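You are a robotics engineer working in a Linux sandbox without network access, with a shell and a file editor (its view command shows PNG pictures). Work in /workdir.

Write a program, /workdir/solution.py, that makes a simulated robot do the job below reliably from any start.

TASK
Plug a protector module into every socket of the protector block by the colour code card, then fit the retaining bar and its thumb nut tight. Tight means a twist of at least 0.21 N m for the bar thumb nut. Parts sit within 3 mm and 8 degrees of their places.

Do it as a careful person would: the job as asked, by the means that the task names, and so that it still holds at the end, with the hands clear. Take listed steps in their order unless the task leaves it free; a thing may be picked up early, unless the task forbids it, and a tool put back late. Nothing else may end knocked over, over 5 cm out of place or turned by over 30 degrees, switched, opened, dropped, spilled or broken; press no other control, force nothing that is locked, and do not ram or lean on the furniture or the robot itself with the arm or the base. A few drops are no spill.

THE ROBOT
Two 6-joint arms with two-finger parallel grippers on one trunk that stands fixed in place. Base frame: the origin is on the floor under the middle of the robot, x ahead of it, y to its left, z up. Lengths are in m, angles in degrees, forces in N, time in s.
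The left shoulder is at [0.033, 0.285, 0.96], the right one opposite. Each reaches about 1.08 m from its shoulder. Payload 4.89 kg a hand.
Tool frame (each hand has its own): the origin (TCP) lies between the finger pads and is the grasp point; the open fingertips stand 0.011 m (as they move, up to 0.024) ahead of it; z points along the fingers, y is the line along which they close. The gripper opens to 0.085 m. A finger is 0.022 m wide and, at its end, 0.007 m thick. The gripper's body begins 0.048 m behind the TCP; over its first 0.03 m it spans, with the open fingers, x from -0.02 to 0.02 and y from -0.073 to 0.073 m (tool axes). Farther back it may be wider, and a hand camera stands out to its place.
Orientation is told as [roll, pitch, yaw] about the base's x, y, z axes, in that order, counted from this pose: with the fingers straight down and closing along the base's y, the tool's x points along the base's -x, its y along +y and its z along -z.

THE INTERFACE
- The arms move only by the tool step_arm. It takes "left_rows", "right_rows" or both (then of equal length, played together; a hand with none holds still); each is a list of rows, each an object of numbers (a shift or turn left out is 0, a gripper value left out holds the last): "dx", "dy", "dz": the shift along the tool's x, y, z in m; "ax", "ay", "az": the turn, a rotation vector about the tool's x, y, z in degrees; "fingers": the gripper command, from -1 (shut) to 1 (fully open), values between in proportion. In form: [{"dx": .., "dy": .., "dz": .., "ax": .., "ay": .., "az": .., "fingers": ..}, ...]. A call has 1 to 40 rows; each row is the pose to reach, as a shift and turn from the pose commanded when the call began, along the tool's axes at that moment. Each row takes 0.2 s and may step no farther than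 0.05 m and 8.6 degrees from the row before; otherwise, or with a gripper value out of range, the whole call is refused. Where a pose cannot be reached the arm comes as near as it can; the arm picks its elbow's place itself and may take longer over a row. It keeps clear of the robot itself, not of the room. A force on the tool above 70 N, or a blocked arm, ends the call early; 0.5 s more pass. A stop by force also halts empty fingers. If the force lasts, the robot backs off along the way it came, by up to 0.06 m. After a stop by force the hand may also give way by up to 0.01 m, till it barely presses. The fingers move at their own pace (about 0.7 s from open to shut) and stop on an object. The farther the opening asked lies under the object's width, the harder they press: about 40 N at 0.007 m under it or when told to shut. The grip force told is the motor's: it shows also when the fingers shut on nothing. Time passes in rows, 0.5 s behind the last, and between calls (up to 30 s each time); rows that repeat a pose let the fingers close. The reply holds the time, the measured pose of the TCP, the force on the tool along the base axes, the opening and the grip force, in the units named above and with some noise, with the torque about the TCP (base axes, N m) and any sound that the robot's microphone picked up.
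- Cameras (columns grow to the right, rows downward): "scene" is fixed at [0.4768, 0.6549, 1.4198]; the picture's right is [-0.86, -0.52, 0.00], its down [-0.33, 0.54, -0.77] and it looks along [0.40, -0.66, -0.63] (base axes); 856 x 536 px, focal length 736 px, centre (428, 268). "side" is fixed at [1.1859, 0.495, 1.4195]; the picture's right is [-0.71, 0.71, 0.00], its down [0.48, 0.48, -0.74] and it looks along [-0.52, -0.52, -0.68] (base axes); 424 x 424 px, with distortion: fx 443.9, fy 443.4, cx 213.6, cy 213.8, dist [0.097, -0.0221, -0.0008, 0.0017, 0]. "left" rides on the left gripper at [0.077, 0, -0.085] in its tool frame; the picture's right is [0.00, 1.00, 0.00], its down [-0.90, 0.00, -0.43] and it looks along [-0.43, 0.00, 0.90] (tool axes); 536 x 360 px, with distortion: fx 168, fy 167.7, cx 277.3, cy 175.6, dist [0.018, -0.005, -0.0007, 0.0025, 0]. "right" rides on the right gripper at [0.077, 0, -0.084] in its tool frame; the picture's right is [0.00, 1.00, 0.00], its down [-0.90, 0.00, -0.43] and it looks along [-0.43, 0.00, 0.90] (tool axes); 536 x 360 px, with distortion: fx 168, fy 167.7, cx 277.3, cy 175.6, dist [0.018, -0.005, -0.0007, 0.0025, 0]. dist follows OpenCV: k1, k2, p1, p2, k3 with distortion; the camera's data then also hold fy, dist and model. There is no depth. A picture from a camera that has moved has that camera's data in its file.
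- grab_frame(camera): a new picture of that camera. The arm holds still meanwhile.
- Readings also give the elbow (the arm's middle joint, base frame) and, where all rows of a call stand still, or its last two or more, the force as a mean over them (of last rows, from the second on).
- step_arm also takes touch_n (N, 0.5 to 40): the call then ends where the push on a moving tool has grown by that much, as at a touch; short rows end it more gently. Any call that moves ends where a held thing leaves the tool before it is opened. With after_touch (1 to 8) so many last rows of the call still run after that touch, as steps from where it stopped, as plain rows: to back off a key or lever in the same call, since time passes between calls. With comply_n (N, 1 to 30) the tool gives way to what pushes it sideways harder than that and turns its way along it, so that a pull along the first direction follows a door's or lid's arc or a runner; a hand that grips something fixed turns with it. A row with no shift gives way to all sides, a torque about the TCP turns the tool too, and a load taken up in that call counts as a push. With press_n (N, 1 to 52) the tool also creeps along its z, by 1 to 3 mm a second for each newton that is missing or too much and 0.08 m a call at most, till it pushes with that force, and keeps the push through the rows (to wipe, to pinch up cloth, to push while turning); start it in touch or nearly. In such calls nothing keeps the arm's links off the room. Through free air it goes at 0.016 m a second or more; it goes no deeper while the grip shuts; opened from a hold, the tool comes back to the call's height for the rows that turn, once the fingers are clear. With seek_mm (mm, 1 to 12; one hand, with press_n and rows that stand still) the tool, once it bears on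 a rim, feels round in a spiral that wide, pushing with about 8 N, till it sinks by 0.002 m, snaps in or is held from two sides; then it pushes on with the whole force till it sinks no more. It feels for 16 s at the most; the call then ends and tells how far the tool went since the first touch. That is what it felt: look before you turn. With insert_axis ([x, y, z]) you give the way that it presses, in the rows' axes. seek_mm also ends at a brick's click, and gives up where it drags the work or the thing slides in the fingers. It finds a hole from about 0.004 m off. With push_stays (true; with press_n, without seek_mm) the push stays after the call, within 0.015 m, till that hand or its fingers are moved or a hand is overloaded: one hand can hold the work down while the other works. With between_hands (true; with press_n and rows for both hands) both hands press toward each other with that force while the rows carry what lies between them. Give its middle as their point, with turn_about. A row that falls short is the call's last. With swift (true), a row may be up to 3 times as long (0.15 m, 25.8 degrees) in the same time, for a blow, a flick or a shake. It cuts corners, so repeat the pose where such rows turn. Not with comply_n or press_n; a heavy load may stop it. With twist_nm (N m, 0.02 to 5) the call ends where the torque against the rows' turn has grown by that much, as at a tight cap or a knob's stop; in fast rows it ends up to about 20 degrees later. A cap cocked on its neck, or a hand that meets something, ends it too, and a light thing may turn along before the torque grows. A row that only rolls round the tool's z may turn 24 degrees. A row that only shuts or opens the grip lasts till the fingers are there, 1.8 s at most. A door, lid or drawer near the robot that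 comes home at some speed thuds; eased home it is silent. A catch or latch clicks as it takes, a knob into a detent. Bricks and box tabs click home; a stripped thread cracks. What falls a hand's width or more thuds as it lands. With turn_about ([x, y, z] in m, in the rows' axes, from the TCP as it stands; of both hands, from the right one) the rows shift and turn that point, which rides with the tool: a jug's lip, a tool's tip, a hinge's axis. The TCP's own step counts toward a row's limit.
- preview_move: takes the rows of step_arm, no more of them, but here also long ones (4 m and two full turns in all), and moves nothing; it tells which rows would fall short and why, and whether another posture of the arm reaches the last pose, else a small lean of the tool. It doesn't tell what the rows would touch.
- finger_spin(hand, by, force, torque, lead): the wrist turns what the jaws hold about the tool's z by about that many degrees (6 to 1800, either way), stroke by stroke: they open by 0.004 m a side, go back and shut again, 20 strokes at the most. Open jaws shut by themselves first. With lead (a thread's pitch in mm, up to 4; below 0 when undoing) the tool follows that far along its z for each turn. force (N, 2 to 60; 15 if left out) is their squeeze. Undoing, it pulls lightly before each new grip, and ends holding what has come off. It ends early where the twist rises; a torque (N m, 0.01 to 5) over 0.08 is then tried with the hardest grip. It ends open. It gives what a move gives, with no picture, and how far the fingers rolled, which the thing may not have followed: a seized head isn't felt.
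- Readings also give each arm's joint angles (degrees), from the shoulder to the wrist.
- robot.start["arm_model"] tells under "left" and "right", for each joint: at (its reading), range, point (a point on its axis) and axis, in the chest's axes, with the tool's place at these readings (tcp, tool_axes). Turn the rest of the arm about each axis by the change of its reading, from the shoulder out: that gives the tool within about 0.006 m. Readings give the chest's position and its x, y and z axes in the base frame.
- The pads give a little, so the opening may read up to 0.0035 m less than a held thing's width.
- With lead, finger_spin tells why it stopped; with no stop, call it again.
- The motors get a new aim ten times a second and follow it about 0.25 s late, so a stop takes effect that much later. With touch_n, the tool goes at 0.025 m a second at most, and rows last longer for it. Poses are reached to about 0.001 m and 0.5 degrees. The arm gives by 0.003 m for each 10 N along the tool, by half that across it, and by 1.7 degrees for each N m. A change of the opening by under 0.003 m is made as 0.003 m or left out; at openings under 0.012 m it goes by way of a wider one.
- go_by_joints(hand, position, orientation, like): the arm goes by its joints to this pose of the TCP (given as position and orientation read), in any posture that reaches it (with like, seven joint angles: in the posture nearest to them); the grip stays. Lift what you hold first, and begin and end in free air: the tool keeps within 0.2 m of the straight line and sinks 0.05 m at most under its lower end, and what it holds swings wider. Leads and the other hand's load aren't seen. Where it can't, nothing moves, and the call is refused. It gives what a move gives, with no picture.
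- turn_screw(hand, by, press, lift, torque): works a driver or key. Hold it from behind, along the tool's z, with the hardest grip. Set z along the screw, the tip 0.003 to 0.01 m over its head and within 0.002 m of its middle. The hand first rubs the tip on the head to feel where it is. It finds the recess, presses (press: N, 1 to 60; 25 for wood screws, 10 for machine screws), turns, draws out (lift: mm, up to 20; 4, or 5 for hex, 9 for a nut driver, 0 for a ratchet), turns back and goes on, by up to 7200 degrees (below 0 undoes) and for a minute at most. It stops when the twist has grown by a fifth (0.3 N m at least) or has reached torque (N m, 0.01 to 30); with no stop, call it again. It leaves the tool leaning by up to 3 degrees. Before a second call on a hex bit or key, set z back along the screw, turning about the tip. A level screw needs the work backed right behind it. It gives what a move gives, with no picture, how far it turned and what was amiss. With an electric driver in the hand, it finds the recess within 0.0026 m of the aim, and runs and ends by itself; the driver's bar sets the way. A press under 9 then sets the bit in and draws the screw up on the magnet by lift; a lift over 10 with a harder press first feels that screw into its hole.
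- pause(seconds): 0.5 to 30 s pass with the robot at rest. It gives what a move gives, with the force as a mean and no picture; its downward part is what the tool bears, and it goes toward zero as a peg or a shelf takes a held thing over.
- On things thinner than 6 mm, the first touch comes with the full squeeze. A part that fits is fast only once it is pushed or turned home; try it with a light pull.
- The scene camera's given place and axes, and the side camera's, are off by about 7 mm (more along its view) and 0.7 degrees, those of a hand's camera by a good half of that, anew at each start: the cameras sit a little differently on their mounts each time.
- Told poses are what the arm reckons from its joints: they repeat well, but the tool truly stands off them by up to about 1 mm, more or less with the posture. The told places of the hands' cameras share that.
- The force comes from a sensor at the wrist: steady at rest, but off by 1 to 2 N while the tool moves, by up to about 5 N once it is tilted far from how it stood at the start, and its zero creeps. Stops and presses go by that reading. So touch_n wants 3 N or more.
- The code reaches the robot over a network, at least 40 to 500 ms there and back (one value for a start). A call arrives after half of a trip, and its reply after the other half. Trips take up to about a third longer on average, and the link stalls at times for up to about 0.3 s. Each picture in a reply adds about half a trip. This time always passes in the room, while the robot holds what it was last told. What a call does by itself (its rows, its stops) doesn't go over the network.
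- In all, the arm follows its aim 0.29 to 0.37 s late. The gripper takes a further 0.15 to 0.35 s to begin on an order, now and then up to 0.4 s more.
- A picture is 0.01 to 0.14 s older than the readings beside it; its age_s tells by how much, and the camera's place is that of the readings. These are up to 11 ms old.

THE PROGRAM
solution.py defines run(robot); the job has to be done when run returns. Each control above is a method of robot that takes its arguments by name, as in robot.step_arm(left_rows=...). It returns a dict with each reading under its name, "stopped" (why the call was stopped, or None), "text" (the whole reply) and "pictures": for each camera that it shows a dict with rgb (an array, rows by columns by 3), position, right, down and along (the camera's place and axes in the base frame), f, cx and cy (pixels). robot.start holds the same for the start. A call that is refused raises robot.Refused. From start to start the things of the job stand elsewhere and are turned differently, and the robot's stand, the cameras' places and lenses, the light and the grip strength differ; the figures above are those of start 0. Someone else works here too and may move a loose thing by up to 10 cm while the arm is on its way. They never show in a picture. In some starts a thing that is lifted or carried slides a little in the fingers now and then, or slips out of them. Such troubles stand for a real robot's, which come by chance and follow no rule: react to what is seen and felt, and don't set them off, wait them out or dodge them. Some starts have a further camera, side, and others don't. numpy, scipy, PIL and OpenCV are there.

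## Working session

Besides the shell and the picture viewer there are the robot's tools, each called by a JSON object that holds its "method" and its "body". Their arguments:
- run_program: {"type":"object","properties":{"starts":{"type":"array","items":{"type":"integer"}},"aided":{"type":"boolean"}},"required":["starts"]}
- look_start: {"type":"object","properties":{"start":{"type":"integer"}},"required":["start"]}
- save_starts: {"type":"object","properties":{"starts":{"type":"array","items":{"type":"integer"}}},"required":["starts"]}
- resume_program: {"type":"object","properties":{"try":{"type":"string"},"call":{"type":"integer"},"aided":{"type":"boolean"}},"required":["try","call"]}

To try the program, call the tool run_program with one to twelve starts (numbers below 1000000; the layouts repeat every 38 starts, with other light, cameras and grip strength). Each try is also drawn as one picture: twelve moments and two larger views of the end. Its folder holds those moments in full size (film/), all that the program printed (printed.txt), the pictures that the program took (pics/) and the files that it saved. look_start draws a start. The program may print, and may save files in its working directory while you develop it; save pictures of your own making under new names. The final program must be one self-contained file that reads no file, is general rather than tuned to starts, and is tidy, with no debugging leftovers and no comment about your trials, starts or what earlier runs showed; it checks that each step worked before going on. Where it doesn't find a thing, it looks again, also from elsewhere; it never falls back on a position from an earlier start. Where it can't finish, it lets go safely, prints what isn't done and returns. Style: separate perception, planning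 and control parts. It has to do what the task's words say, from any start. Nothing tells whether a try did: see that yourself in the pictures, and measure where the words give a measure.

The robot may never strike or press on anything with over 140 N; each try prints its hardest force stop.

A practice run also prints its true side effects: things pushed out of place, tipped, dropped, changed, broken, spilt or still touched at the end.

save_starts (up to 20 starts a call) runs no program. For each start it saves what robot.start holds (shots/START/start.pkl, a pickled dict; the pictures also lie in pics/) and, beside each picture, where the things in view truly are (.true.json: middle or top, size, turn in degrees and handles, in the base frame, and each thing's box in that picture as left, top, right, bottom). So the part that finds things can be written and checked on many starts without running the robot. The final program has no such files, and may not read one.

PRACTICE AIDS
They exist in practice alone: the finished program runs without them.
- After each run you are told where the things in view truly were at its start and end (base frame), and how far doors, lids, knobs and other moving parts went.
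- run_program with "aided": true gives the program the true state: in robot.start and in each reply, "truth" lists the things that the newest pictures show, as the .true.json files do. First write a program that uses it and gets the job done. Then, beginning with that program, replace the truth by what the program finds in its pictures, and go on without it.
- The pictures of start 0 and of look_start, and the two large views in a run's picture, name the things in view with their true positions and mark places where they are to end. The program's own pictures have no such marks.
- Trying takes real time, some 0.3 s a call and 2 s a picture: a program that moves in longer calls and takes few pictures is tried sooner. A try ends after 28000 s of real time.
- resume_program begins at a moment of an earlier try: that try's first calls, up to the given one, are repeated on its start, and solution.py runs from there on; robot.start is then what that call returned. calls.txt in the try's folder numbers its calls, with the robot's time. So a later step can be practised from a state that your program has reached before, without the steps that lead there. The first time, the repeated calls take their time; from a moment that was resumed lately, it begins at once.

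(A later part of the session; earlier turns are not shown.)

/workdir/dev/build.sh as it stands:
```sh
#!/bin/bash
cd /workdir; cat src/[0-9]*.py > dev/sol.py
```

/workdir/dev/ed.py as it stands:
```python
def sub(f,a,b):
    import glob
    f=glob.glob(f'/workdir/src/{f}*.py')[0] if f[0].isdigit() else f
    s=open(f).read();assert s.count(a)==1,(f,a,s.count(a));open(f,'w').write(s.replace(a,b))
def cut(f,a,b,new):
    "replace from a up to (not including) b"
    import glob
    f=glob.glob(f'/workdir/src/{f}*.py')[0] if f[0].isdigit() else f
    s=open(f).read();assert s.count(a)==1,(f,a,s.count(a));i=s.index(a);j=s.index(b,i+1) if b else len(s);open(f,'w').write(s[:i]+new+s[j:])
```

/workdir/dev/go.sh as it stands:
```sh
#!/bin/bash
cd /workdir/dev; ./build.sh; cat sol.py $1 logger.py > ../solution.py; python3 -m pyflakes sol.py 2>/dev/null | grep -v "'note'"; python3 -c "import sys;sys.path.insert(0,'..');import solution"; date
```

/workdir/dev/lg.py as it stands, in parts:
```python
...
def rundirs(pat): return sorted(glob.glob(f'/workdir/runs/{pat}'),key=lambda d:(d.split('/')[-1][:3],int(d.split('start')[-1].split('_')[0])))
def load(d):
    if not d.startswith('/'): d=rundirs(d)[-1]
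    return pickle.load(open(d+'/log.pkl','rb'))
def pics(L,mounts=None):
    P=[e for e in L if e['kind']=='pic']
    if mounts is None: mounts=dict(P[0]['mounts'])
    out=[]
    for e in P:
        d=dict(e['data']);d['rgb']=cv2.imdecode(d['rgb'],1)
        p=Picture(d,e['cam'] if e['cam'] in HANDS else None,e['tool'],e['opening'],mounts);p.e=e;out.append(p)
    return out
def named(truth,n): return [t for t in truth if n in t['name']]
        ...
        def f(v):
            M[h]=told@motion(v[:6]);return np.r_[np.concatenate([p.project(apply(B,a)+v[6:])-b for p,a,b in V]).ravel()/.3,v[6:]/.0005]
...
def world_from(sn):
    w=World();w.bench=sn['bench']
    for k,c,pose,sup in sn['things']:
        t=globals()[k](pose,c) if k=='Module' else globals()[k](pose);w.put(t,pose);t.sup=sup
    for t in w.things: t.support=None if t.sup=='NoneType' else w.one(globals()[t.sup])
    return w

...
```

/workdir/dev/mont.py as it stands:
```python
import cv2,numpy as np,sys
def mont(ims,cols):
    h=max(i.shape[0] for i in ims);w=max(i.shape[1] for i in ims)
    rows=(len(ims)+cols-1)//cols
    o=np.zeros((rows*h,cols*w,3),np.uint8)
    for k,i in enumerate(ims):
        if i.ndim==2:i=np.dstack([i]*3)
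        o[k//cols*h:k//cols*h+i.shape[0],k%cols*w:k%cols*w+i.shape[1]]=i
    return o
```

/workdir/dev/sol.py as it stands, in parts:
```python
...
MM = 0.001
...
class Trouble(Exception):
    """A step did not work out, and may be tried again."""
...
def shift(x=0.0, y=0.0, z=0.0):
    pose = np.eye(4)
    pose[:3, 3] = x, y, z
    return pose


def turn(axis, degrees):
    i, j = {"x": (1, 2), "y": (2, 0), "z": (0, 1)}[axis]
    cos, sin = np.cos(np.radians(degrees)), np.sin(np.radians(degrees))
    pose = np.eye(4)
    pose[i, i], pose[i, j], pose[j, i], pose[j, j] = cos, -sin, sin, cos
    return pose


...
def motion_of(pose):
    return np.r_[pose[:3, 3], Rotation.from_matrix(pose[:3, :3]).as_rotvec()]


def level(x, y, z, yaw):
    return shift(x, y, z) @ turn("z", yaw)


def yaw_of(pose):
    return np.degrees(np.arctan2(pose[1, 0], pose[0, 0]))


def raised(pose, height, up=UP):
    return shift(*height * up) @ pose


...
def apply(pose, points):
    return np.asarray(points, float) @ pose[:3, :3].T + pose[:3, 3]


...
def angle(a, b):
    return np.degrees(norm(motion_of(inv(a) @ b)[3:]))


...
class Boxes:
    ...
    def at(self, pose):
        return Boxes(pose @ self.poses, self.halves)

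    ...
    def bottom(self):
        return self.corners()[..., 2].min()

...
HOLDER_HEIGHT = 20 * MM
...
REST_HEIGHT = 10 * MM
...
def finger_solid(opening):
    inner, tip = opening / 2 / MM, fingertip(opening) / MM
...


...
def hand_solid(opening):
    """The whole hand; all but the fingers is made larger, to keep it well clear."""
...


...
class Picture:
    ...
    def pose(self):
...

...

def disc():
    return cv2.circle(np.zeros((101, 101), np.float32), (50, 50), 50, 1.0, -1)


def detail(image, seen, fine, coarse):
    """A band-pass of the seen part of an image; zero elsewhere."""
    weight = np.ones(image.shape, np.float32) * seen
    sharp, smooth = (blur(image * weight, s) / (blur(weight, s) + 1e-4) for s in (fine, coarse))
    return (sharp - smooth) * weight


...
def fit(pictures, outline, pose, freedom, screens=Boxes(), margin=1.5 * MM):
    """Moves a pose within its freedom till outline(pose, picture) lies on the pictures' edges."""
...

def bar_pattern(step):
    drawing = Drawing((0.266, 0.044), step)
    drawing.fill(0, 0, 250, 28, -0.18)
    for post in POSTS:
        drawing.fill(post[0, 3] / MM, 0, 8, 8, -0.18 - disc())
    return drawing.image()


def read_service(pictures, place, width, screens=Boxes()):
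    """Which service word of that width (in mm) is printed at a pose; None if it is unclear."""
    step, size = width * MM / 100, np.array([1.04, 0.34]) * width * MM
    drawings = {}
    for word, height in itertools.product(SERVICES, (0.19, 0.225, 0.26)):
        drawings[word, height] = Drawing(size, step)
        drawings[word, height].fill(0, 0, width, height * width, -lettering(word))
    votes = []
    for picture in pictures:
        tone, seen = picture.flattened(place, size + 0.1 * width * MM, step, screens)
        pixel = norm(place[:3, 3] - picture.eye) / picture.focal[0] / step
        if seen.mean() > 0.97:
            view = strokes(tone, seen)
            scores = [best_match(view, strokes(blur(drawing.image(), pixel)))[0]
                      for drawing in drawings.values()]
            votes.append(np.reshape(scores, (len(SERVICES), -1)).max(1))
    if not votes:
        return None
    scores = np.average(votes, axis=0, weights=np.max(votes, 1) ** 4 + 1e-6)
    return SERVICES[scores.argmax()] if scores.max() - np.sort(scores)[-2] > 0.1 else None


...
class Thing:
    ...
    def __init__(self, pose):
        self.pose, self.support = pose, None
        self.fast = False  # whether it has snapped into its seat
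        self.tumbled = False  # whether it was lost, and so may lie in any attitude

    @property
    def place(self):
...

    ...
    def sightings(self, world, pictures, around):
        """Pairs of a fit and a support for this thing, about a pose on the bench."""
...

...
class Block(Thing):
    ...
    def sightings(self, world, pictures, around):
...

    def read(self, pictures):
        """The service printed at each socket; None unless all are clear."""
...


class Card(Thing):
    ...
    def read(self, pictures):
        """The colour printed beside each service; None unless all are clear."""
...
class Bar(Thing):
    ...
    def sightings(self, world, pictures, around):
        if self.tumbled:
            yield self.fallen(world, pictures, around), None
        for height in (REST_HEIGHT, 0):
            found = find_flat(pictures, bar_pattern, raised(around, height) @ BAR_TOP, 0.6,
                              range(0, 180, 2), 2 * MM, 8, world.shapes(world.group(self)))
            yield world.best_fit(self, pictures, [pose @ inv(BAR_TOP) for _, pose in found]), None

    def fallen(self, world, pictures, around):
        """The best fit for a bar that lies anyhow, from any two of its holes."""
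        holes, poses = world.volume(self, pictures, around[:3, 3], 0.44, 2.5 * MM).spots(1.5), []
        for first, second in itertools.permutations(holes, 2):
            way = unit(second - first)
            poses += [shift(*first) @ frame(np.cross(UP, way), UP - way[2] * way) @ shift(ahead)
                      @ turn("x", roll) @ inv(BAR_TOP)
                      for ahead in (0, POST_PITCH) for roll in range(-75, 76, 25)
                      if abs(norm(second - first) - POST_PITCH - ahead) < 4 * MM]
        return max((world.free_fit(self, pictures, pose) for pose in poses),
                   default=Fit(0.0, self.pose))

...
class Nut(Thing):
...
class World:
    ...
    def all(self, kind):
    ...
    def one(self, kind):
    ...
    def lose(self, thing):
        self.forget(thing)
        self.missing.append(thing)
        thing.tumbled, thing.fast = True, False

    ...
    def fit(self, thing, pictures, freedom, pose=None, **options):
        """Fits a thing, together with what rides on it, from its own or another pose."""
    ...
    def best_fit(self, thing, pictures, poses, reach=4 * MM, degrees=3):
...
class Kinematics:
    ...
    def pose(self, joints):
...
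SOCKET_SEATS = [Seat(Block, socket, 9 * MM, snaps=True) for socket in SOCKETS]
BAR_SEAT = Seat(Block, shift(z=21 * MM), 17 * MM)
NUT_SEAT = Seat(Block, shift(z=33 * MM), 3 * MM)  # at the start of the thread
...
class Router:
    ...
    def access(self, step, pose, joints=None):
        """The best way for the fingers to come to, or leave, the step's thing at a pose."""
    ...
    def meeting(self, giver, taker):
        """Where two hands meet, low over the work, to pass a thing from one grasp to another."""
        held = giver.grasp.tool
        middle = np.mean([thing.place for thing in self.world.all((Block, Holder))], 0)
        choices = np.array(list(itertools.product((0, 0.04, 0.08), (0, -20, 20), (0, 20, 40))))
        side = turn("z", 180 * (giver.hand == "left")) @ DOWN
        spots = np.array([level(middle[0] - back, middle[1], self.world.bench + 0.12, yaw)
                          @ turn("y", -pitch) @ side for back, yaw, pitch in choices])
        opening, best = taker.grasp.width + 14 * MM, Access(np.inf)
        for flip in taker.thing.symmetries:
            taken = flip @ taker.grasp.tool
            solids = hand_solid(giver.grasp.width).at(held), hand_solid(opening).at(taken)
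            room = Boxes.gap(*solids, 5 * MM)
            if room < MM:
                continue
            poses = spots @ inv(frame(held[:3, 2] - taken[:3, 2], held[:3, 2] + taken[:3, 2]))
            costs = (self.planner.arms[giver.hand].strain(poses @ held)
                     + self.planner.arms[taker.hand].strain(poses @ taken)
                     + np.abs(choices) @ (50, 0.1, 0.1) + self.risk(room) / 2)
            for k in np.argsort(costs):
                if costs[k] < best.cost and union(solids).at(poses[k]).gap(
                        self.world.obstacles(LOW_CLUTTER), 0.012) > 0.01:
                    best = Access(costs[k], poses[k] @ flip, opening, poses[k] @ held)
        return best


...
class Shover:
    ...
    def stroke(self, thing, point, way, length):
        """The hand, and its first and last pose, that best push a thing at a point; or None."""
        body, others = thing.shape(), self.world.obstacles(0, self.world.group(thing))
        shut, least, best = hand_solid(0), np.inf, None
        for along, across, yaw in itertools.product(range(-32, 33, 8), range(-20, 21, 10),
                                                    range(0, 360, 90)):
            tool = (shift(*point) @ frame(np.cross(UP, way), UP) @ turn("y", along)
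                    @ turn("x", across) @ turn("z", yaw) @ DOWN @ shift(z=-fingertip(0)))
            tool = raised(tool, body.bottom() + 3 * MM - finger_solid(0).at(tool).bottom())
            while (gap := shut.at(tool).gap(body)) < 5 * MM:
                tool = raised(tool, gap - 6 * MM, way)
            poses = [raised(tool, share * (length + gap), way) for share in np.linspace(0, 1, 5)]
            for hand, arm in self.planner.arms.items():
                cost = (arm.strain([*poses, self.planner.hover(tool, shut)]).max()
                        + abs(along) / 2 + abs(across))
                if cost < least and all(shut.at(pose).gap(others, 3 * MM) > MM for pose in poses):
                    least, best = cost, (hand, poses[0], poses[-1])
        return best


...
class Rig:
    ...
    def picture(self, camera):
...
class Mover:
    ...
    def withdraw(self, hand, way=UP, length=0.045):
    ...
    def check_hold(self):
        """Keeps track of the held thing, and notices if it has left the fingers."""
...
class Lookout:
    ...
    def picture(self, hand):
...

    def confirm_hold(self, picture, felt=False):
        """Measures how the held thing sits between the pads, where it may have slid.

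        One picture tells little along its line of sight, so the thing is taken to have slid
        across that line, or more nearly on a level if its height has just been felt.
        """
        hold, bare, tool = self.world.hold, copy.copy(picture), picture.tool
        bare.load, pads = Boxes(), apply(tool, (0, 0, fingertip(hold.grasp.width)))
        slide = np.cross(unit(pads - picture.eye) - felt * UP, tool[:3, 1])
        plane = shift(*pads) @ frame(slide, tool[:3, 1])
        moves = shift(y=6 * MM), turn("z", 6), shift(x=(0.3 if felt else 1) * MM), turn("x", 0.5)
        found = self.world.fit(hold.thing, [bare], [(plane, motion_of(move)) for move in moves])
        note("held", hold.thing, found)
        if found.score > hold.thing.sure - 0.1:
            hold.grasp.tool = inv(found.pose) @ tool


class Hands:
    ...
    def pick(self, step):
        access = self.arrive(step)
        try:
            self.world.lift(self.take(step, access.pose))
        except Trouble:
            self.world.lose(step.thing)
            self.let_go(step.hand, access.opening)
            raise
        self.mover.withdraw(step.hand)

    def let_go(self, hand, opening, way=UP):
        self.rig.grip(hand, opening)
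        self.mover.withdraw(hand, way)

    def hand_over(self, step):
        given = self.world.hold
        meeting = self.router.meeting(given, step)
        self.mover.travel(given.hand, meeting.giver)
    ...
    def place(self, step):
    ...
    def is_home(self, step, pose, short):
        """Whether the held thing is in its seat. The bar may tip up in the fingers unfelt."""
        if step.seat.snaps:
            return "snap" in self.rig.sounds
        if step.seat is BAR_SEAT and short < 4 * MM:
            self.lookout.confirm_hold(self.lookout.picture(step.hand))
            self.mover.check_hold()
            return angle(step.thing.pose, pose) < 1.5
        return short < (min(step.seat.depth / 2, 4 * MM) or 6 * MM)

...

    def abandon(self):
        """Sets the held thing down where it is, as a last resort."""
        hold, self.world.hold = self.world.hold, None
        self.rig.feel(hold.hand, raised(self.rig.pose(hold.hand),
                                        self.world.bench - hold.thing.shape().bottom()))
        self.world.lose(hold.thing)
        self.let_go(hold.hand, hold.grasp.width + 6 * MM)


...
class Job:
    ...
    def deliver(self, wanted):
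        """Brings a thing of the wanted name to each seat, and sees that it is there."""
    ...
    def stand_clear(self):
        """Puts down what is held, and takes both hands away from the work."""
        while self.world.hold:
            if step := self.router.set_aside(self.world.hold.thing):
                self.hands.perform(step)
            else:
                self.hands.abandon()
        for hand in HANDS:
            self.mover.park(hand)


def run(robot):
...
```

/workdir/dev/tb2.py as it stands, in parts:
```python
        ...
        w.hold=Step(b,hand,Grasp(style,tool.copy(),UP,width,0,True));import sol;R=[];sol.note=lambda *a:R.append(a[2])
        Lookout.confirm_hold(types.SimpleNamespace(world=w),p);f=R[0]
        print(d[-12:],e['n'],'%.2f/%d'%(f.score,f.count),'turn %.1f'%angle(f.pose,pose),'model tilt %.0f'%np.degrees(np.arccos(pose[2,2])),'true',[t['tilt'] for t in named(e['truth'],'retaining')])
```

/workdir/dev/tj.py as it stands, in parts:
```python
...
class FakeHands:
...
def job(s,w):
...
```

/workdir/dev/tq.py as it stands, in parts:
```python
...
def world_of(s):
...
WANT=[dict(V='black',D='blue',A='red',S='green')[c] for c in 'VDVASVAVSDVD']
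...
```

View /workdir/v/s.png

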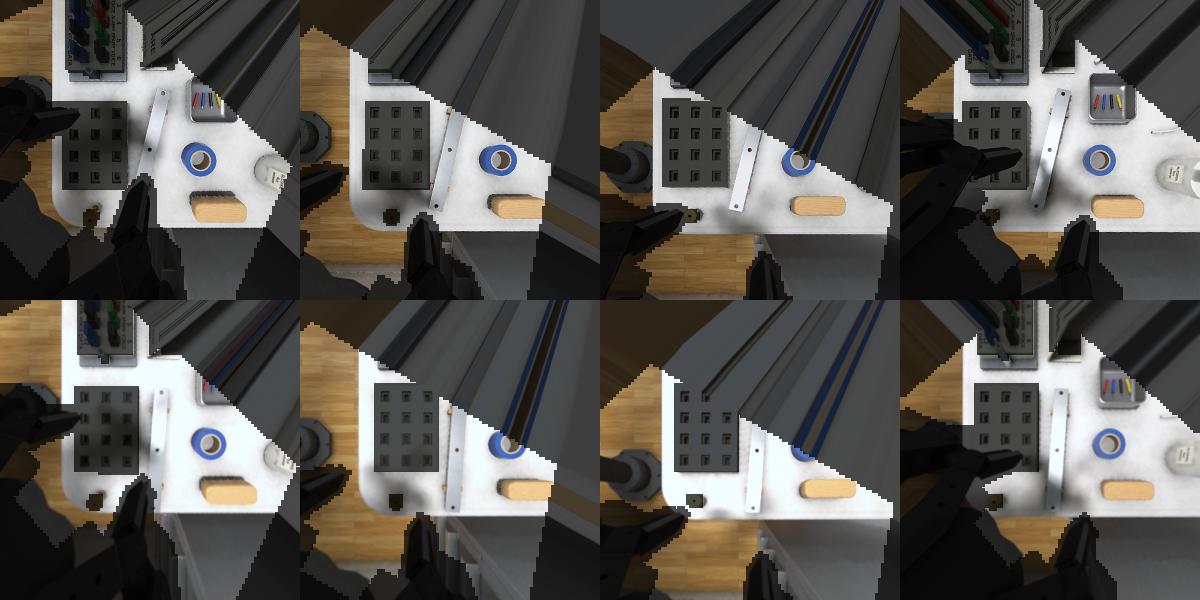

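```bash
cd /workdir/dev; python - <<'E'
from ed import *
sub('25','''        if self.tumbled:
            yield self.fallen(world, pictures, around), None
        for height in (REST_HEIGHT, 0):
''','''        """The bar is taken to lie level wherever that fits about as well as any other way."""
        free = self.by_holes(world, pictures, around)
        flat = world.best_fit(self, pictures, [
            level(*free.pose[:2, 3], world.bench + height, yaw_of(free.pose))
            for height in (0, REST_HEIGHT, HOLDER_HEIGHT)
            if abs(free.pose[2, 3] - world.bench - height) < 3.5 * MM])
        yield flat if flat.score > free.score - 0.08 else free, None
        for height in (REST_HEIGHT, 0):
''')
sub('25','def fallen(','def by_holes(')
sub('25','''        self.tumbled = False  # whether it was lost, and so may lie in any attitude
''','')
sub('25','thing.tumbled, thing.fast = True, False','thing.fast = False')
E
grep -n tumbled ../src/*.py; ./build.sh
cat > tb3.py <<'E'
from lg import *
for d in rundirs('01[356]*')[int(sys.argv[1])::2]:
    L=load(d);P=[e for e in L if e['kind']=='pic']
    isb=lambda e:e['world']['missing'] and e['world']['missing'][0][0]=='Bar'
    for i,e in enumerate(P[:-1]):
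        if i>4 and isb(e) and isb(P[i-3]) and not isb(P[i-4]):
            Q=pics(P[i-3:i+1],e['mounts']);w=world_from(e['world']);b=Bar(e['world']['missing'][0][2])
            r=w.one(Rest)
            if r and r.sup=='Bar': r.support=b
            T=[t for q in Q for t in named(q.e['truth'],'retaining')]
            if not T: continue
            T=T[0];t0=time.time();A=shift(*b.place[:2],w.bench);R=[];bh=b.by_holes;b.by_holes=lambda *a:R.append(bh(*a)) or R[0];S=[next(b.sightings(w,Q,A))[0],R[0]]
            print(d[-12:],e['n'],'true tilt',T['tilt'],T['centre'][2],*['| %.2f/%d tilt %.1f %s'%(f.score,f.count,np.degrees(np.arccos(min(1,f.pose[2,2]))),((apply(f.pose,(0,0,.003))-T['centre'])*1e3).round(1)) for f in S],'%.0fs'%(time.time()-t0),flush=True)
E
export OMP_NUM_THREADS=1; python tb3.py 0 & python tb3.py 1 > /tmp/tb3.txt; wait; cat /tmp/tb3.txt
```

```text
/013_start57 300 true tilt 0 0.753 | 0.82/542 tilt 0.0 [ 0.1  1.4 -0.3] | 0.82/542 tilt 2.8 [ 0.3  1.4 -0.9] 14s
/013_start65 279 true tilt 0 0.753 | 0.85/465 tilt 0.0 [-0.1  1.6  0.5] | 0.85/465 tilt 2.7 [0.1 1.6 0.2] 13s
/013_start71 414 true tilt 0 0.753 | 0.86/463 tilt 0.0 [-0.1 -0.4  0.2] | 0.87/463 tilt 3.4 [ 0.2 -0.3  0.4] 11s
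/016_start11 329 true tilt 0 0.753 | 0.84/539 tilt 0.0 [ 0.4  0.1 -0.2] | 0.84/541 tilt 3.3 [ 0.5  0.1 -0.4] 12s
/016_start11 346 true tilt 0 0.753 | 0.83/536 tilt 0.0 [-0.4  0.5 -0.2] | 0.74/538 tilt 3.8 [-0.2  0.5 -0.5] 12s
/016_start17 315 true tilt 0 0.753 | 0.87/459 tilt 0.0 [ 0.6 -0.8  0.8] | 0.87/460 tilt 3.2 [ 0.8 -0.6  0.3] 12s
/016_start31 307 true tilt 0 0.753 | 0.80/464 tilt 0.0 [-0.1  0.4  0.7] | 0.80/464 tilt 2.1 [0.1 0.5 0.4] 12s
/016_start35 347 true tilt 0 0.753 | 0.74/485 tilt 0.0 [-0.3  0.2 -0.3] | 0.75/485 tilt 7.6 [ 0.1  0.3 -1.6] 11s
/016_start35 397 true tilt 0 0.003 | 0.00/0 tilt 5.1 [ -6.3 211.7 866.7] | 0.00/0 tilt 5.1 [ -6.3 211.7 866.7] 4s
016_start100 338 true tilt 0 0.753 | 0.81/463 tilt 0.0 [-0.3  0.2  0.4] | 0.81/463 tilt 2.5 [-0.2  0.2  0.1] 11s
/013_start49 357 true tilt 0 0.753 | 0.75/520 tilt 0.0 [0.  1.5 0.4] | 0.75/522 tilt 0.8 [-0.1  1.4  0.2] 12s
/013_start55 312 true tilt 0 0.753 | 0.83/465 tilt 0.0 [ 0.   0.1 -0.1] | 0.84/465 tilt 1.7 [ 0.2  0.2 -0.9] 13s
/013_start59 298 true tilt 0 0.753 | 0.79/546 tilt 0.0 [ 0.2 -0.   1.1] | 0.80/546 tilt 1.4 [ 0.3 -0.   0.3] 13s
/013_start73 373 true tilt 0 0.753 | 0.74/456 tilt 0.0 [ 0.1 -0.2  0.5] | 0.75/459 tilt 3.9 [ 0.3  0.2 -0.4] 14s
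/015_start10 566 true tilt 118 0.754 | 0.00/0 tilt 0.1 [-38.1   3.2  82.2] | 0.00/0 tilt 0.1 [-38.1   3.2  82.2] 4s
/015_start32 509 true tilt 0 0.753 | 0.83/484 tilt 0.0 [-0.5 -0.1  0.5] | 0.83/484 tilt 3.6 [-0.2 -0.  -0.2] 11s
/015_start32 526 true tilt 0 0.753 | 0.80/490 tilt 0.0 [ 0.2 -0.2  0.5] | 0.73/494 tilt 3.8 [ 0.4 -0.1 -0. ] 11s
/015_start32 544 true tilt 11 0.802 | 0.87/474 tilt 9.7 [ 0.2 -0.4  0.6] | 0.87/474 tilt 9.7 [ 0.2 -0.4  0.6] 7s
/016_start34 338 true tilt 0 0.753 | 0.84/529 tilt 0.0 [ 0.   0.2 -0.2] | 0.84/529 tilt 1.7 [ 0.1  0.1 -0. ] 12s
016_start109 380 true tilt 0 0.753 | 0.85/460 tilt 0.0 [ 0.1 -1.5  0.7] | 0.84/462 tilt 1.4 [ 0.2 -1.4  0.1] 11s
```

```bash
cd /workdir/dev; sed -e "s/isb=lambda e:.*/isb=lambda e:len(e['world']['missing'])>10/" tb3.py > tb5.py; export OMP_NUM_THREADS=1; python tb5.py 0 & python tb5.py 1 > /tmp/tb3.txt; wait; cat /tmp/tb3.txt
```

```text
/013_start44 26 true tilt 0 0.753 | 0.74/422 tilt 0.0 [-0.1 -0.   0.5] | 0.42/426 tilt 8.1 [ 0.6  0.3 -1.4] 8s
/013_start53 26 true tilt 0 0.753 | 0.83/497 tilt 0.0 [-0.6  0.2  1. ] | 0.45/497 tilt 1.1 [-0.4  0.1  0.7] 7s
/013_start57 26 true tilt 0 0.753 | 0.81/523 tilt 0.0 [ 0.6  1.2 -0.3] | 0.43/525 tilt 3.3 [ 0.5  1.1 -0.2] 6s
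/013_start60 26 true tilt 0 0.753 | 0.79/492 tilt 0.0 [-0.3 -0.6  0.2] | 0.40/491 tilt 3.3 [-0.4 -0.5  0.3] 9s
/013_start65 26 true tilt 0 0.753 | 0.79/458 tilt 0.0 [0.1 1.4 0.5] | 0.41/458 tilt 2.6 [0.  1.3 0.8] 8s
/013_start71 26 true tilt 0 0.753 | 0.86/479 tilt 0.0 [-0.3 -0.   0.2] | 0.47/479 tilt 2.4 [-0.2  0.   0.2] 5s
s/015_start8 26 true tilt 0 0.753 | 0.79/438 tilt 0.0 [-1.1  1.  -0.3] | 0.42/439 tilt 2.1 [-0.8  1.1 -0.9] 5s
/015_start13 26 true tilt 0 0.753 | 0.85/455 tilt 0.0 [-0.7  0.8  0.5] | 0.48/455 tilt 2.2 [-0.6  0.8  0.2] 5s
/015_start18 26 true tilt 0 0.753 | 0.79/495 tilt 0.0 [-0.3  0.1  0.4] | 0.42/495 tilt 1.6 [ 0.   0.1 -0. ] 6s
/015_start28 26 true tilt 0 0.753 | 0.80/500 tilt 0.0 [ 0.7  0.4 -0.5] | 0.41/500 tilt 1.3 [ 0.5  0.1 -0.1] 4s
/016_start11 26 true tilt 0 0.753 | 0.79/426 tilt 0.0 [-0.3  0.3 -0.2] | 0.40/426 tilt 2.5 [-0.5  0.3  0.3] 2s
/016_start17 26 true tilt 0 0.753 | 0.85/461 tilt 0.0 [ 0.4 -1.1  0.8] | 0.45/461 tilt 2.2 [ 0.4 -1.   1. ] 4s
/016_start25 26 true tilt 0 0.753 | 0.77/415 tilt 0.0 [-0.1  0.1  0.3] | 0.40/415 tilt 2.0 [ 0.3  0.2 -0.4] 3s
/016_start31 26 true tilt 0 0.753 | 0.78/469 tilt 0.0 [-0.3 -0.   0.7] | 0.40/467 tilt 4.1 [-0.1  0.2  0.3] 4s
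/016_start35 26 true tilt 0 0.753 | 0.73/437 tilt 0.0 [-1.2  0.1 -0.3] | 0.38/442 tilt 5.8 [-0.5  0.4 -1.8] 5s
016_start100 26 true tilt 0 0.753 | 0.77/415 tilt 0.0 [-0.2 -0.4  0.4] | 0.40/415 tilt 3.0 [-0.2 -0.4  0.2] 3s
/013_start49 26 true tilt 0 0.753 | 0.75/423 tilt 0.0 [0.3 1.2 0.4] | 0.37/426 tilt 3.5 [0.1 1.1 0.6] 6s
/013_start55 26 true tilt 0 0.753 | 0.83/483 tilt 0.0 [-0.2  1.2 -0.1] | 0.44/483 tilt 2.4 [-0.4  1.2  0.4] 6s
/013_start59 31 true tilt 0 0.753 | 0.79/455 tilt 0.0 [ 0.2 -0.4  1.1] | 0.42/455 tilt 2.3 [ 0.3 -0.5  0.8] 10s
/013_start62 26 true tilt 0 0.753 | 0.70/411 tilt 0.0 [ 0.8 -0.   0.9] | 0.34/413 tilt 13.7 [ 1.8  0.2 -0.9] 4s
/013_start67 26 true tilt 0 0.753 | 0.85/497 tilt 0.0 [0.2 0.7 0.6] | 0.46/496 tilt 2.3 [0.2 0.7 0.6] 8s
/013_start73 26 true tilt 0 0.753 | 0.72/444 tilt 0.0 [-0.9  0.5  0.5] | 0.36/445 tilt 2.9 [-0.4  0.6 -0.3] 6s
/015_start10 26 true tilt 0 0.753 | 0.79/475 tilt 0.0 [-1.5 -0.   0.2] | 0.41/483 tilt 3.4 [-1.3  0.  -0.5] 5s
/015_start16 26 true tilt 0 0.753 | 0.81/493 tilt 0.0 [ 0.9  0.6 -0.3] | 0.41/491 tilt 2.7 [0.5 0.5 0.8] 5s
/015_start25 26 true tilt 0 0.753 | 0.75/416 tilt 0.0 [-0.1  0.1  0.5] | 0.38/415 tilt 2.3 [0.1 0.3 0. ] 5s
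/015_start32 26 true tilt 0 0.753 | 0.81/424 tilt 0.0 [-0.5  0.   0.5] | 0.43/424 tilt 3.3 [-0.3  0.1  0.3] 4s
/016_start15 26 true tilt 0 0.753 | 0.71/492 tilt 0.0 [ 0.5 -0.6 -0. ] | 0.33/492 tilt 3.6 [ 0.3 -0.8  0.2] 4s
/016_start22 26 true tilt 0 0.753 | 0.78/495 tilt 0.0 [-1.3  0.7  0. ] | 0.39/495 tilt 2.9 [-1.4  0.6 -0. ] 5s
/016_start29 26 true tilt 0 0.753 | 0.83/453 tilt 0.0 [-0.2 -0.1  0.3] | 0.44/453 tilt 2.5 [-0.2 -0.1  0.2] 5s
/016_start34 26 true tilt 0 0.753 | 0.84/457 tilt 0.0 [ 0.3  0.4 -0.2] | 0.44/454 tilt 2.4 [0.  0.3 0.5] 4s
/016_start82 26 true tilt 0 0.753 | 0.82/465 tilt 0.0 [-0.1 -0.7  0.3] | 0.45/465 tilt 2.7 [ 0.1 -0.6  0. ] 4s
016_start109 26 true tilt 0 0.753 | 0.85/454 tilt 0.0 [-0.4 -1.2  0.7] | 0.48/453 tilt 2.4 [-0.  -1.   0.1] 5s
```

```bash
cd /workdir/dev; python - <<'E'
from ed import *
cut('25','''        for height in (REST_HEIGHT, 0):
''','''
    def by_holes''','')
cut('22','def bar_pattern','def read_service','')
cut('20','def disc()','def detail','')
sub('62','def confirm_hold(self, picture, felt=False):','def confirm_hold(self, picture, felt=False, sags=(0,)):')
sub('62','''        """Measures how the held thing sits between the pads, where it may have slid.
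''','''        """Measures how the held thing sits between the pads, where it may have slid or sagged.
''')
sub('62','''        found = self.world.fit(hold.thing, [bare], [(plane, motion_of(move)) for move in moves])
''','''        found = max(self.world.fit(hold.thing, [bare], [(plane, motion_of(move)) for move in moves],
                                   plane @ turn("z", sag) @ inv(plane) @ hold.thing.pose)
                    for sag in sags)
''')
sub('62','''            hold.grasp.tool = inv(found.pose) @ tool
''','''            hold.thing.pose, hold.grasp.tool = found.pose, inv(found.pose) @ tool
''')
sub('64','''            self.mover.check_hold()
            return angle''','''            return angle''')
sub('64','''            raise
        self.mover.withdraw(step.hand)

''','''            raise
        self.mover.withdraw(step.hand)
        if isinstance(step.thing, Bar):
            self.lookout.confirm_hold(self.lookout.picture(step.hand), sags=(0, -12, 12))
            if angle(step.thing.pose, access.pose) > 7 and access.pose[2, 2] > 0.999:
                self.set_down()
                raise Trouble(f"the {step.thing.name} sagged in the fingers")

''')
sub('64','''    def abandon(self):
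        """Sets the held thing down where it is, as a last resort."""''','''    def set_down(self):
        """Lowers the held thing till it rests on whatever is under it, and lets go."""''')
sub('70','self.hands.abandon()','self.hands.set_down()')
sub('46','''            tool = raised(tool, body.bottom() + 3 * MM - finger_solid(0).at(tool).bottom())''','''            tool = raised(tool, ground + 3 * MM - finger_solid(0).at(tool).bottom())''')
sub('46','''        shut, least, best = hand_solid(0), np.inf, None
''','''        ground = body.bottom() if thing.support else self.world.bench
        shut, least, best = hand_solid(0), np.inf, None
''')
sub('44','''        choices = np.array(list(itertools.product((0, 0.04, 0.08), (0, -20, 20), (0, 20, 40))))
''','''        choices = np.array(list(itertools.product(
            (0, 0.02, 0.06, 0.1), (0, 0.01, 0.02, 0.03), (0, -20, 20), (0, 20, 40))))
''')
sub('44','''        middle = np.mean([thing.place for thing in self.world.all((Block, Holder))], 0)
''','''        x, y, _ = np.mean([thing.place for thing in self.world.all((Block, Holder))], 0)
''')
sub('44','''        spots = np.array([level(middle[0] - back, middle[1], self.world.bench + 0.12, yaw)
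                          @ turn("y", -pitch) @ side for back, yaw, pitch in choices])
''','''        spots = np.array([level(x + 0.02 - back, y, self.world.bench + 0.09 + up, yaw)
                          @ turn("y", -pitch) @ side for back, up, yaw, pitch in choices])
''')
sub('44','(50, 0.1, 0.1)','(100, 200, 0.1, 0.1)')
sub('tb2.py','p);f=R[0]','p,sags=(0,-12,12));f=R[0]')
E
./build.sh; python tb2.py; cat tj.py
```

```text
s/012_start6 307 0.80/89 turn 6.1 model tilt 0 true [5]
/012_start19 260 0.53/78 turn 15.4 model tilt 0 true [15]
/012_start26 322 0.50/88 turn 0.6 model tilt 1 true [15]
/012_start30 323 0.83/78 turn 0.2 model tilt 0 true [1]
/013_start49 366 0.88/87 turn 0.4 model tilt 0 true [1]
/013_start53 271 0.79/77 turn 0.8 model tilt 0 true [0]
/013_start55 321 0.78/77 turn 0.1 model tilt 0 true [1]
/013_start57 309 0.84/87 turn 0.1 model tilt 0 true [3]
/013_start59 307 0.82/87 turn 0.8 model tilt 0 true [1]
/013_start60 304 0.71/75 turn 1.1 model tilt 0 true [0]
/013_start65 288 0.94/85 turn 0.1 model tilt 0 true [3]
/013_start67 290 0.77/73 turn 0.3 model tilt 0 true [0]
/013_start71 423 0.80/77 turn 3.2 model tilt 0 true [3]
/013_start73 382 0.90/99 turn 0.5 model tilt 0 true [4]
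/016_start11 355 0.79/79 turn 0.1 model tilt 0 true [4]
/016_start15 302 0.76/77 turn 0.5 model tilt 0 true [0]
/016_start17 324 0.78/75 turn 0.2 model tilt 0 true [3]
/016_start22 333 0.77/69 turn 0.7 model tilt 0 true [0]
/016_start25 253 0.76/59 turn 0.9 model tilt 0 true [0]
/016_start29 299 0.75/69 turn 0.9 model tilt 0 true [0]
/016_start31 316 0.90/85 turn 0.3 model tilt 0 true [2]
/016_start34 347 0.94/89 turn 0.3 model tilt 0 true [2]
/016_start35 356 0.63/85 turn 14.5 model tilt 0 true [14]
016_start100 347 0.73/77 turn 0.6 model tilt 0 true [2]
016_start109 389 0.79/77 turn 0.3 model tilt 0 true [2]
# offline run of the job logic with perfect hands
from tq import *
import sol
sol.note=lambda *a:None
class FakeHands:
    def __init__(s,j): s.j=j;s.o=[]
    def perform(s,st):
        w=s.j.world;e=s.j.router.effort(st,w.hold)
        s.o.append((' |'+st.thing.name[:5] if not w.hold else '')+desc(st)+('[%.0f]'%e if e>30 else ''))
        if st.seat: w.hold=None;st.thing.fast=st.seat.snaps;w.put(st.thing,st.seat.pose(w),w.one(st.seat.support))
        else: w.lift(st)
    def shove(s,sh):
        s.o.append(' |SHOVE %s %s %s'%(sh.thing.name,sh.hand,((sh.end-sh.start)[:2,3]*1e3).round()));s.j.world.move(sh.thing,sh.pose)
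    def search(s):pass
    def inspect(s,t):pass
def job(s,w):
    j=Job.__new__(Job);j.world=w;j.router=Router(Planner(start(s),w,{}));j.shover=Shover(j.router);j.lookout=j.hands=FakeHands(j);j.second_looks=0;return j
if __name__=='__main__':
  for s in eval(sys.argv[1]):
    w=world_of(s);j=job(s,w);t0=time.time();W=[{k:f'{c} module' for k,c in zip(SOCKET_SEATS,WANT)},{BAR_SEAT:Bar.name},{NUT_SEAT:Nut.name}]
    if len(sys.argv)>2:
        W=W[1:]
        for m,k in zip(w.all(Module),SOCKET_SEATS): w.put(m,k.pose(w),w.one(Block));m.fast=True
    try:
        for want in W: j.deliver(want)
    except Impasse as e: j.hands.o.append(' IMPASSE %s'%e)
    print(s,'%.0fs'%(time.time()-t0),''.join(j.hands.o),flush=True)
```

```bash
cd /workdir/dev; python - <<'E'
from ed import *
sub('62','def confirm_hold(self, picture, felt=False, sags=(0,)):','def confirm_hold(self, picture, felt=False):')
sub('62','''        """Measures how the held thing sits between the pads, where it may have slid or sagged.
''','''        """Measures how the held thing has slid between the pads; tells whether that is plain.
''')
sub('62','''        found = max(self.world.fit(hold.thing, [bare], [(plane, motion_of(move)) for move in moves],
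                                   plane @ turn("z", sag) @ inv(plane) @ hold.thing.pose)
                    for sag in sags)
''','''        found = self.world.fit(hold.thing, [bare], [(plane, motion_of(move)) for move in moves])
''')
sub('62','''found.pose, inv(found.pose) @ tool
''','''found.pose, inv(found.pose) @ tool
        return found.score > hold.thing.sure
''')
cut('64','''        if isinstance(step.thing, Bar):
''','''    def let_go''','''        if (isinstance(step.thing, Bar)
                and not self.lookout.confirm_hold(self.lookout.picture(step.hand))):
            self.set_down()
            raise Trouble(f"the {step.thing.name} hung askew in the fingers")

''')
E
./build.sh; cat > tmeet.py <<'E'
from tj import *
p0=FakeHands.perform
def perform(s,st):
    w=s.j.world
    if w.hold and not st.seat:
        m=s.j.router.meeting(w.hold,st);s.o.append(' (dx%.0f z%.0f)'%((m.pose[0,3]-np.mean([t.place[0] for t in w.all((Block,Holder))]))*1e3,(m.pose[2,3]-w.bench)*1e3))
    p0(s,st)
FakeHands.perform=perform
for s in eval(sys.argv[1]):
    w=world_of(s);j=job(s,w);t0=time.time()
    try:
        for want in [{k:f'{c} module' for k,c in zip(SOCKET_SEATS,WANT)},{BAR_SEAT:Bar.name},{NUT_SEAT:Nut.name}]: j.deliver(want)
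    except Impasse as e: j.hands.o.append(' IMPASSE %s'%e)
    print(s,'%.0fs'%(time.time()-t0),'|'.join(x for x in ''.join(j.hands.o).split('|') if '(' in x or 'retai' in x or 'IMP' in x or 'SHOVE' in x),flush=True)
E
export OMP_NUM_THREADS=1; python tmeet.py 'range(0,38,2)' & python tmeet.py 'range(1,38,2)' > /tmp/o.txt; wait; cat /tmp/o.txt
```

```text
0 115s blue  R:edg+10 (dx20 z90) L:han>S |black R:edg+10 (dx20 z90) L:han>S |green R:edg+10 (dx20 z90) L:han+10>S |black R:edg+10 (dx20 z90) L:han+10>S |retai R:end>S 
2 41s blue  R:edg (dx20 z90) L:han>S |blue  R:edg (dx20 z90) L:han>S |black R:edg+10 (dx20 z90) L:han>S |black R:edg+10 (dx20 z90) L:han+10>S |retai R:end+24>S 
4 71s black R:edg+10 (dx20 z90) L:han>S |blue  R:edg (dx20 z90) L:han>S |black R:edg+10 (dx20 z90) L:han>S |green R:edg+10 (dx20 z90) L:han+10>S |red m R:edg+10 (dx20 z90) L:han+10>S |retai R:end>S 
6 37s black R:edg+10 (dx20 z90) L:han>S |red m R:edg (dx20 z90) L:han+10>S |green R:edg (dx20 z90) L:han>S |black R:edg+10 (dx20 z90) L:han+10>S |SHOVE retaining bar right [-55.  -4.] |retai R:end+24>shelf |retai L:end>S 
8 24s green R:edg+10 (dx20 z90) L:han>S |green R:edg (dx20 z90) L:han+10>S |blue  R:edg+10 (dx20 z90) L:han>S |retai R:end>S 
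10 7s black R:edg (dx20 z90) L:han>S |green R:fac (dx20 z90) L:han+10>S |retai R:end+12>S 
12 21s red m R:edg (dx20 z90) L:han+10>S |green R:edg+10 (dx20 z90) L:han+10>S |retai R:end+12>S 
14 52s black R:edg (dx20 z90) L:han>S |green R:edg+10 (dx20 z90) L:han+10>S |red m R:edg+10 (dx20 z90) L:han+10>S |black R:edg+10 (dx20 z90) L:han>S |retai R:end>S 
16 28s black R:edg+10 (dx20 z90) L:han>S |red m R:edg+10 (dx20 z90) L:han+10>S |retai R:end+24>S 
18 17s black R:fac (dx20 z90) L:han>S |red m R:edg (dx20 z90) L:han+10>S |black R:edg+10 (dx20 z90) L:han+10>S |retai R:end>S 
20 44s blue  R:edg[40] (dx20 z90) L:han>S |blue  R:edg+10 (dx20 z90) L:han>S |green R:edg+10 (dx20 z90) L:han+10>S |black R:edg+10 (dx20 z90) L:han+10>S |retai R:end+24>S 
22 40s blue  R:edg+10 (dx20 z90) L:han>S |blue  R:edg (dx20 z90) L:han+10>S |green R:edg+10[40] (dx20 z90) L:han+20>S |black R:edg+10 (dx20 z90) L:han+10>S |SHOVE red module left [-66.   0.] |red m R:edg (dx20 z90) L:han+10>S |retai R:end>S 
24 22s green R:fac (dx20 z90) L:han+10>S |red m R:edg (dx20 z90) L:han>S |blue  R:edg+10 (dx20 z90) L:han>S |SHOVE retaining bar right [-56.  -1.] |retai R:end+12>S 
26 40s black R:edg-10 (dx20 z100) L:han>S |green R:edg+10 (dx20 z90) L:han>S |black R:edg (dx20 z90) L:han+10>S |green R:edg+10 (dx20 z90) L:han+10>S |SHOVE retaining bar right [-46.   0.] |retai R:end+24>shelf |retai L:end>S 
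28 14s green R:edg+10 (dx20 z90) L:han+10>S |black R:edg+10 (dx20 z90) L:han>S |retai R:end>S 
Still running in the background as job /tmp/bash_jobs.1000/d225a514f476 (pid 8008).
```

```bash
cd /workdir/dev; tail -n +16 /tmp/bash_jobs.1000/d225a514f476/stdout | sed -E 's/[a-z]+ +m? ?R:(edg|fac)(\+10)? \(dx20 z90\) L:han(\+10)?>S \|/./g' | cut -c1-250; cat > tprof.py <<'E'
import sys,cProfile,pstats
sys.argv=['x','[0]']
cProfile.run(open('tmeet.py').read(),'/tmp/p');pstats.Stats('/tmp/p').sort_stats('cumtime').print_stats(14)
E
python tprof.py | cut -c1-150 | tail -22; cat ../src/10_geometry.py | sed -n 40,200p
```

```text
30 61s ....SHOVE retaining bar right [-46.  -2.] |retai R:end+24>S 
32 9s ..SHOVE retaining bar right [-46.  -5.] |retai R:end+24>S 
34 26s ..SHOVE retaining bar right [-55.  -5.] |retai R:end+24>S 
36 62s .red m R:edg+10 (dx20 z90) L:han+20>S |black R:edg+10 (dx20 z90) L:han+40>S |SHOVE retaining bar right [-36.   2.] |retai R:end+24>S 
1 72s .....retai R:end>S 
3 22s ..black R:edg+10[65] (dx20 z90) L:han+20>S |retai R:end>S 
5 36s ...retai R:end+12>S 
7 8s ..retai R:end>S 
9 15s .retai R:end>S 
11 29s ..black L:edg+20 (dx20 z90) R:han>P |SHOVE retaining bar right [-46.  -3.] |retai R:end+24>S 
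13 48s .black R:edg[31] (dx20 z90) L:han>S |..retai R:end+24>S 
15 72s green R:edg+10[68] (dx20 z90) L:han+10>S |..retai R:end+12>S 
17 43s ..black R:edg+10 (dx20 z90) L:han>S[32] |SHOVE retaining bar right [-46.   1.] |retai R:end+12>S 
19 29s black R:edg[40] (dx20 z100) L:han>S |..SHOVE retaining bar right [-65.  -5.] |retai R:end+24>shelf |retai R:end+48>S 
21 27s black R:edg-20 (dx20 z110) L:han>S |..SHOVE retaining bar right [-36.   2.] |retai R:end+24>shelf[40] |retai L:end>S 
23 22s ....retai R:end>S 
25 6s ..retai R:end>S 
27 18s ..black R:fac (dx20 z90) L:han>S[32] |SHOVE retaining bar right [-46.   0.] |retai R:end+24>S 
29 73s .black R:edg+20[42] (dx20 z90) L:han>S |...retai L:end>S 
31 31s ...SHOVE retaining bar right [-46.   1.] |retai R:end+24>S 
33 65s .black R:edg (dx20 z90) L:han>S[32] |...SHOVE retaining bar right [-46.   2.] |retai R:end+24>S 
35 56s ....SHOVE retaining bar right [-36.  -1.] |retai R:end+12>shelf |retai L:end>S 
37 16s ..SHOVE retaining bar right [-36.   3.] |retai R:end+24>S 
         123469936 function calls (123452780 primitive calls) in 131.533 seconds

   Ordered by: cumulative time
   List reduced from 2580 to 14 due to restriction <14>

   ncalls  tottime  percall  cumtime  percall filename:lineno(function)
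    543/1    0.007    0.000  132.525  132.525 {built-in method builtins.exec}
        3    0.003    0.001  131.298   43.766 /workdir/dev/sol.py:2428(deliver)
       40    0.000    0.000  131.182    3.280 /workdir/dev/sol.py:2446(advance)
       40    0.652    0.016  131.045    3.276 /workdir/dev/sol.py:1592(next_step)
       40    2.757    0.069  130.394    3.260 /workdir/dev/sol.py:1612(route)
   171885    0.638    0.000  117.153    0.001 /workdir/dev/sol.py:1663(effort)
   171523    4.744    0.000  113.014    0.001 /workdir/dev/sol.py:1676(access)
   109940    1.914    0.000   29.358    0.000 /workdir/dev/sol.py:1341(strain)
    88033    1.182    0.000   28.858    0.000 /workdir/dev/sol.py:1201(obstacles)
   109940    8.340    0.000   27.427    0.000 /workdir/dev/sol.py:1307(joints)
638877/638874    4.808    0.000   26.003    0.000 /workdir/dev/sol.py:180(union)
   197028   11.758    0.000   25.570    0.000 /workdir/dev/sol.py:150(gap)
   176951    0.736    0.000   21.727    0.000 /workdir/dev/sol.py:1198(shapes)



def shift(x=0.0, y=0.0, z=0.0):
    pose = np.eye(4)
    pose[:3, 3] = x, y, z
    return pose


def turn(axis, degrees):
    i, j = {"x": (1, 2), "y": (2, 0), "z": (0, 1)}[axis]
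    cos, sin = np.cos(np.radians(degrees)), np.sin(np.radians(degrees))
    pose = np.eye(4)
    pose[i, i], pose[i, j], pose[j, i], pose[j, j] = cos, -sin, sin, cos
    return pose


def motion(vector):
    """The pose for a shift and a rotation vector (in radians)."""
    pose = shift(*vector[:3])
    pose[:3, :3] = cv2.Rodrigues(np.array(vector[3:6], float))[0]
    return pose


def motion_of(pose):
    return np.r_[pose[:3, 3], Rotation.from_matrix(pose[:3, :3]).as_rotvec()]


def level(x, y, z, yaw):
    return shift(x, y, z) @ turn("z", yaw)


def yaw_of(pose):
    return np.degrees(np.arctan2(pose[1, 0], pose[0, 0]))


def raised(pose, height, up=UP):
    return shift(*height * up) @ pose


def unit(vector):
    return np.asarray(vector) / norm(vector)


def frame(y, z):
    """The turn that has these directions as its y and z axes."""
    pose = np.eye(4)
    pose[:3, :3] = np.c_[np.cross(unit(y), unit(z)), unit(y), unit(z)]
    return pose


def apply(pose, points):
    return np.asarray(points, float) @ pose[:3, :3].T + pose[:3, 3]


def distance(a, b):
    return norm(a[:3, 3] - b[:3, 3])


def angle(a, b):
    return np.degrees(norm(motion_of(inv(a) @ b)[3:]))


def between(a, b, share):
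    return a @ motion(share * motion_of(inv(a) @ b))


class Boxes:
    """A solid, as a union of oriented boxes."""

    SIGNS = np.array(list(itertools.product((-1, 1), repeat=3)), float)

    def __init__(self, poses=(), halves=()):
        self.poses = np.array(poses, float).reshape(-1, 4, 4)
        self.halves = np.array(halves, float).reshape(-1, 3)

    def __add__(self, other):
        return union([self, other])

    def at(self, pose):
        return Boxes(pose @ self.poses, self.halves)

    def grown(self, margin):
        return Boxes(self.poses, self.halves + margin)

    def corners(self):
        local = self.SIGNS * self.halves[:, None]
        return local @ self.poses[:, :3, :3].transpose(0, 2, 1) + self.poses[:, None, :3, 3]

    def bottom(self):
        return self.corners()[..., 2].min()

    def contains(self, points):
        inside = np.zeros(len(points), bool)
        for pose, half in zip(self.poses, self.halves):
            inside |= (np.abs(apply(inv(pose), points)) < half).all(1)
        return inside

    def hit(self, origin, rays):
        """How far along each ray the solid begins; infinity where the ray misses it."""
        rays = np.asarray(rays, np.float32)
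        flat = rays.reshape(-1, 3).T
        nearest = np.full(flat.shape[1], np.inf, np.float32)
        for pose, half in zip(self.poses.astype(np.float32), self.halves):
            start = (origin - pose[:3, 3]) @ pose[:3, :3]
            slope = 1 / (pose[:3, :3].T @ flat + np.float32(1e-9))
            low = np.float32(-half - start)[:, None] * slope
            high = np.float32(half - start)[:, None] * slope
            enter, leave = np.minimum(low, high).max(0), np.maximum(low, high).min(0)
            np.minimum(nearest, enter, out=nearest, where=(enter < leave) & (leave > 0))
        return nearest.reshape(rays.shape[:-1])

    def gap(self, other, limit=0.03):
        """The gap to another solid, up to a limit, by separating axes; negative in overlap."""
        offsets = other.poses[None, :, :3, 3] - self.poses[:, None, :3, 3]
        extents = [(np.abs(s.poses[:, :3, :3]) @ s.halves[..., None])[..., 0]
                   for s in (self, other)]
        i, j = np.nonzero((np.abs(offsets) < extents[0][:, None] + extents[1] + limit).all(2))
        if not len(i):
            return limit
        faces = np.concatenate([self.poses[i, :3, :3], other.poses[j, :3, :3]], 2)
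        normals = faces.transpose(0, 2, 1)
        crossed = np.cross(normals[:, :3, None], normals[:, None, 3:]).reshape(-1, 9, 3)
        lengths = norm(crossed, axis=2, keepdims=True)
        crossed = np.where(lengths > 1e-3, crossed / (lengths + 1e-12), normals[:, :1])
        axes = np.concatenate([normals, crossed], 1)
        spans = np.abs(axes @ faces) @ np.c_[self.halves[i], other.halves[j]][..., None]
        return min(limit, (np.abs(axes @ offsets[i, j, :, None]) - spans).max(1).min())


def box(x, y, z):
    """A box from its extents in mm; each is a (low, high) pair, or a size about zero."""
    ends = np.array([e if isinstance(e, tuple) else (-e / 2, e / 2) for e in (x, y, z)]) * MM
    return Boxes(shift(*ends.mean(1)), np.abs(ends[:, 1] - ends[:, 0]) / 2)


def drum(diameter, z):
    """A twelve-sided prism about the z axis, in mm."""
    slab = box(diameter, diameter * np.tan(np.pi / 12), z)
    return union(slab.at(turn("z", yaw)) for yaw in range(0, 180, 30))


def union(solids):
    solids = [Boxes(), *solids]
    return Boxes(np.concatenate([solid.poses for solid in solids]),
                 np.concatenate([solid.halves for solid in solids]))


def pair(solid):
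    return solid + solid.at(turn("z", 180))
```

```bash
cd /workdir/dev; ./go.sh
```

```text
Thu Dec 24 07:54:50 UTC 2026
```

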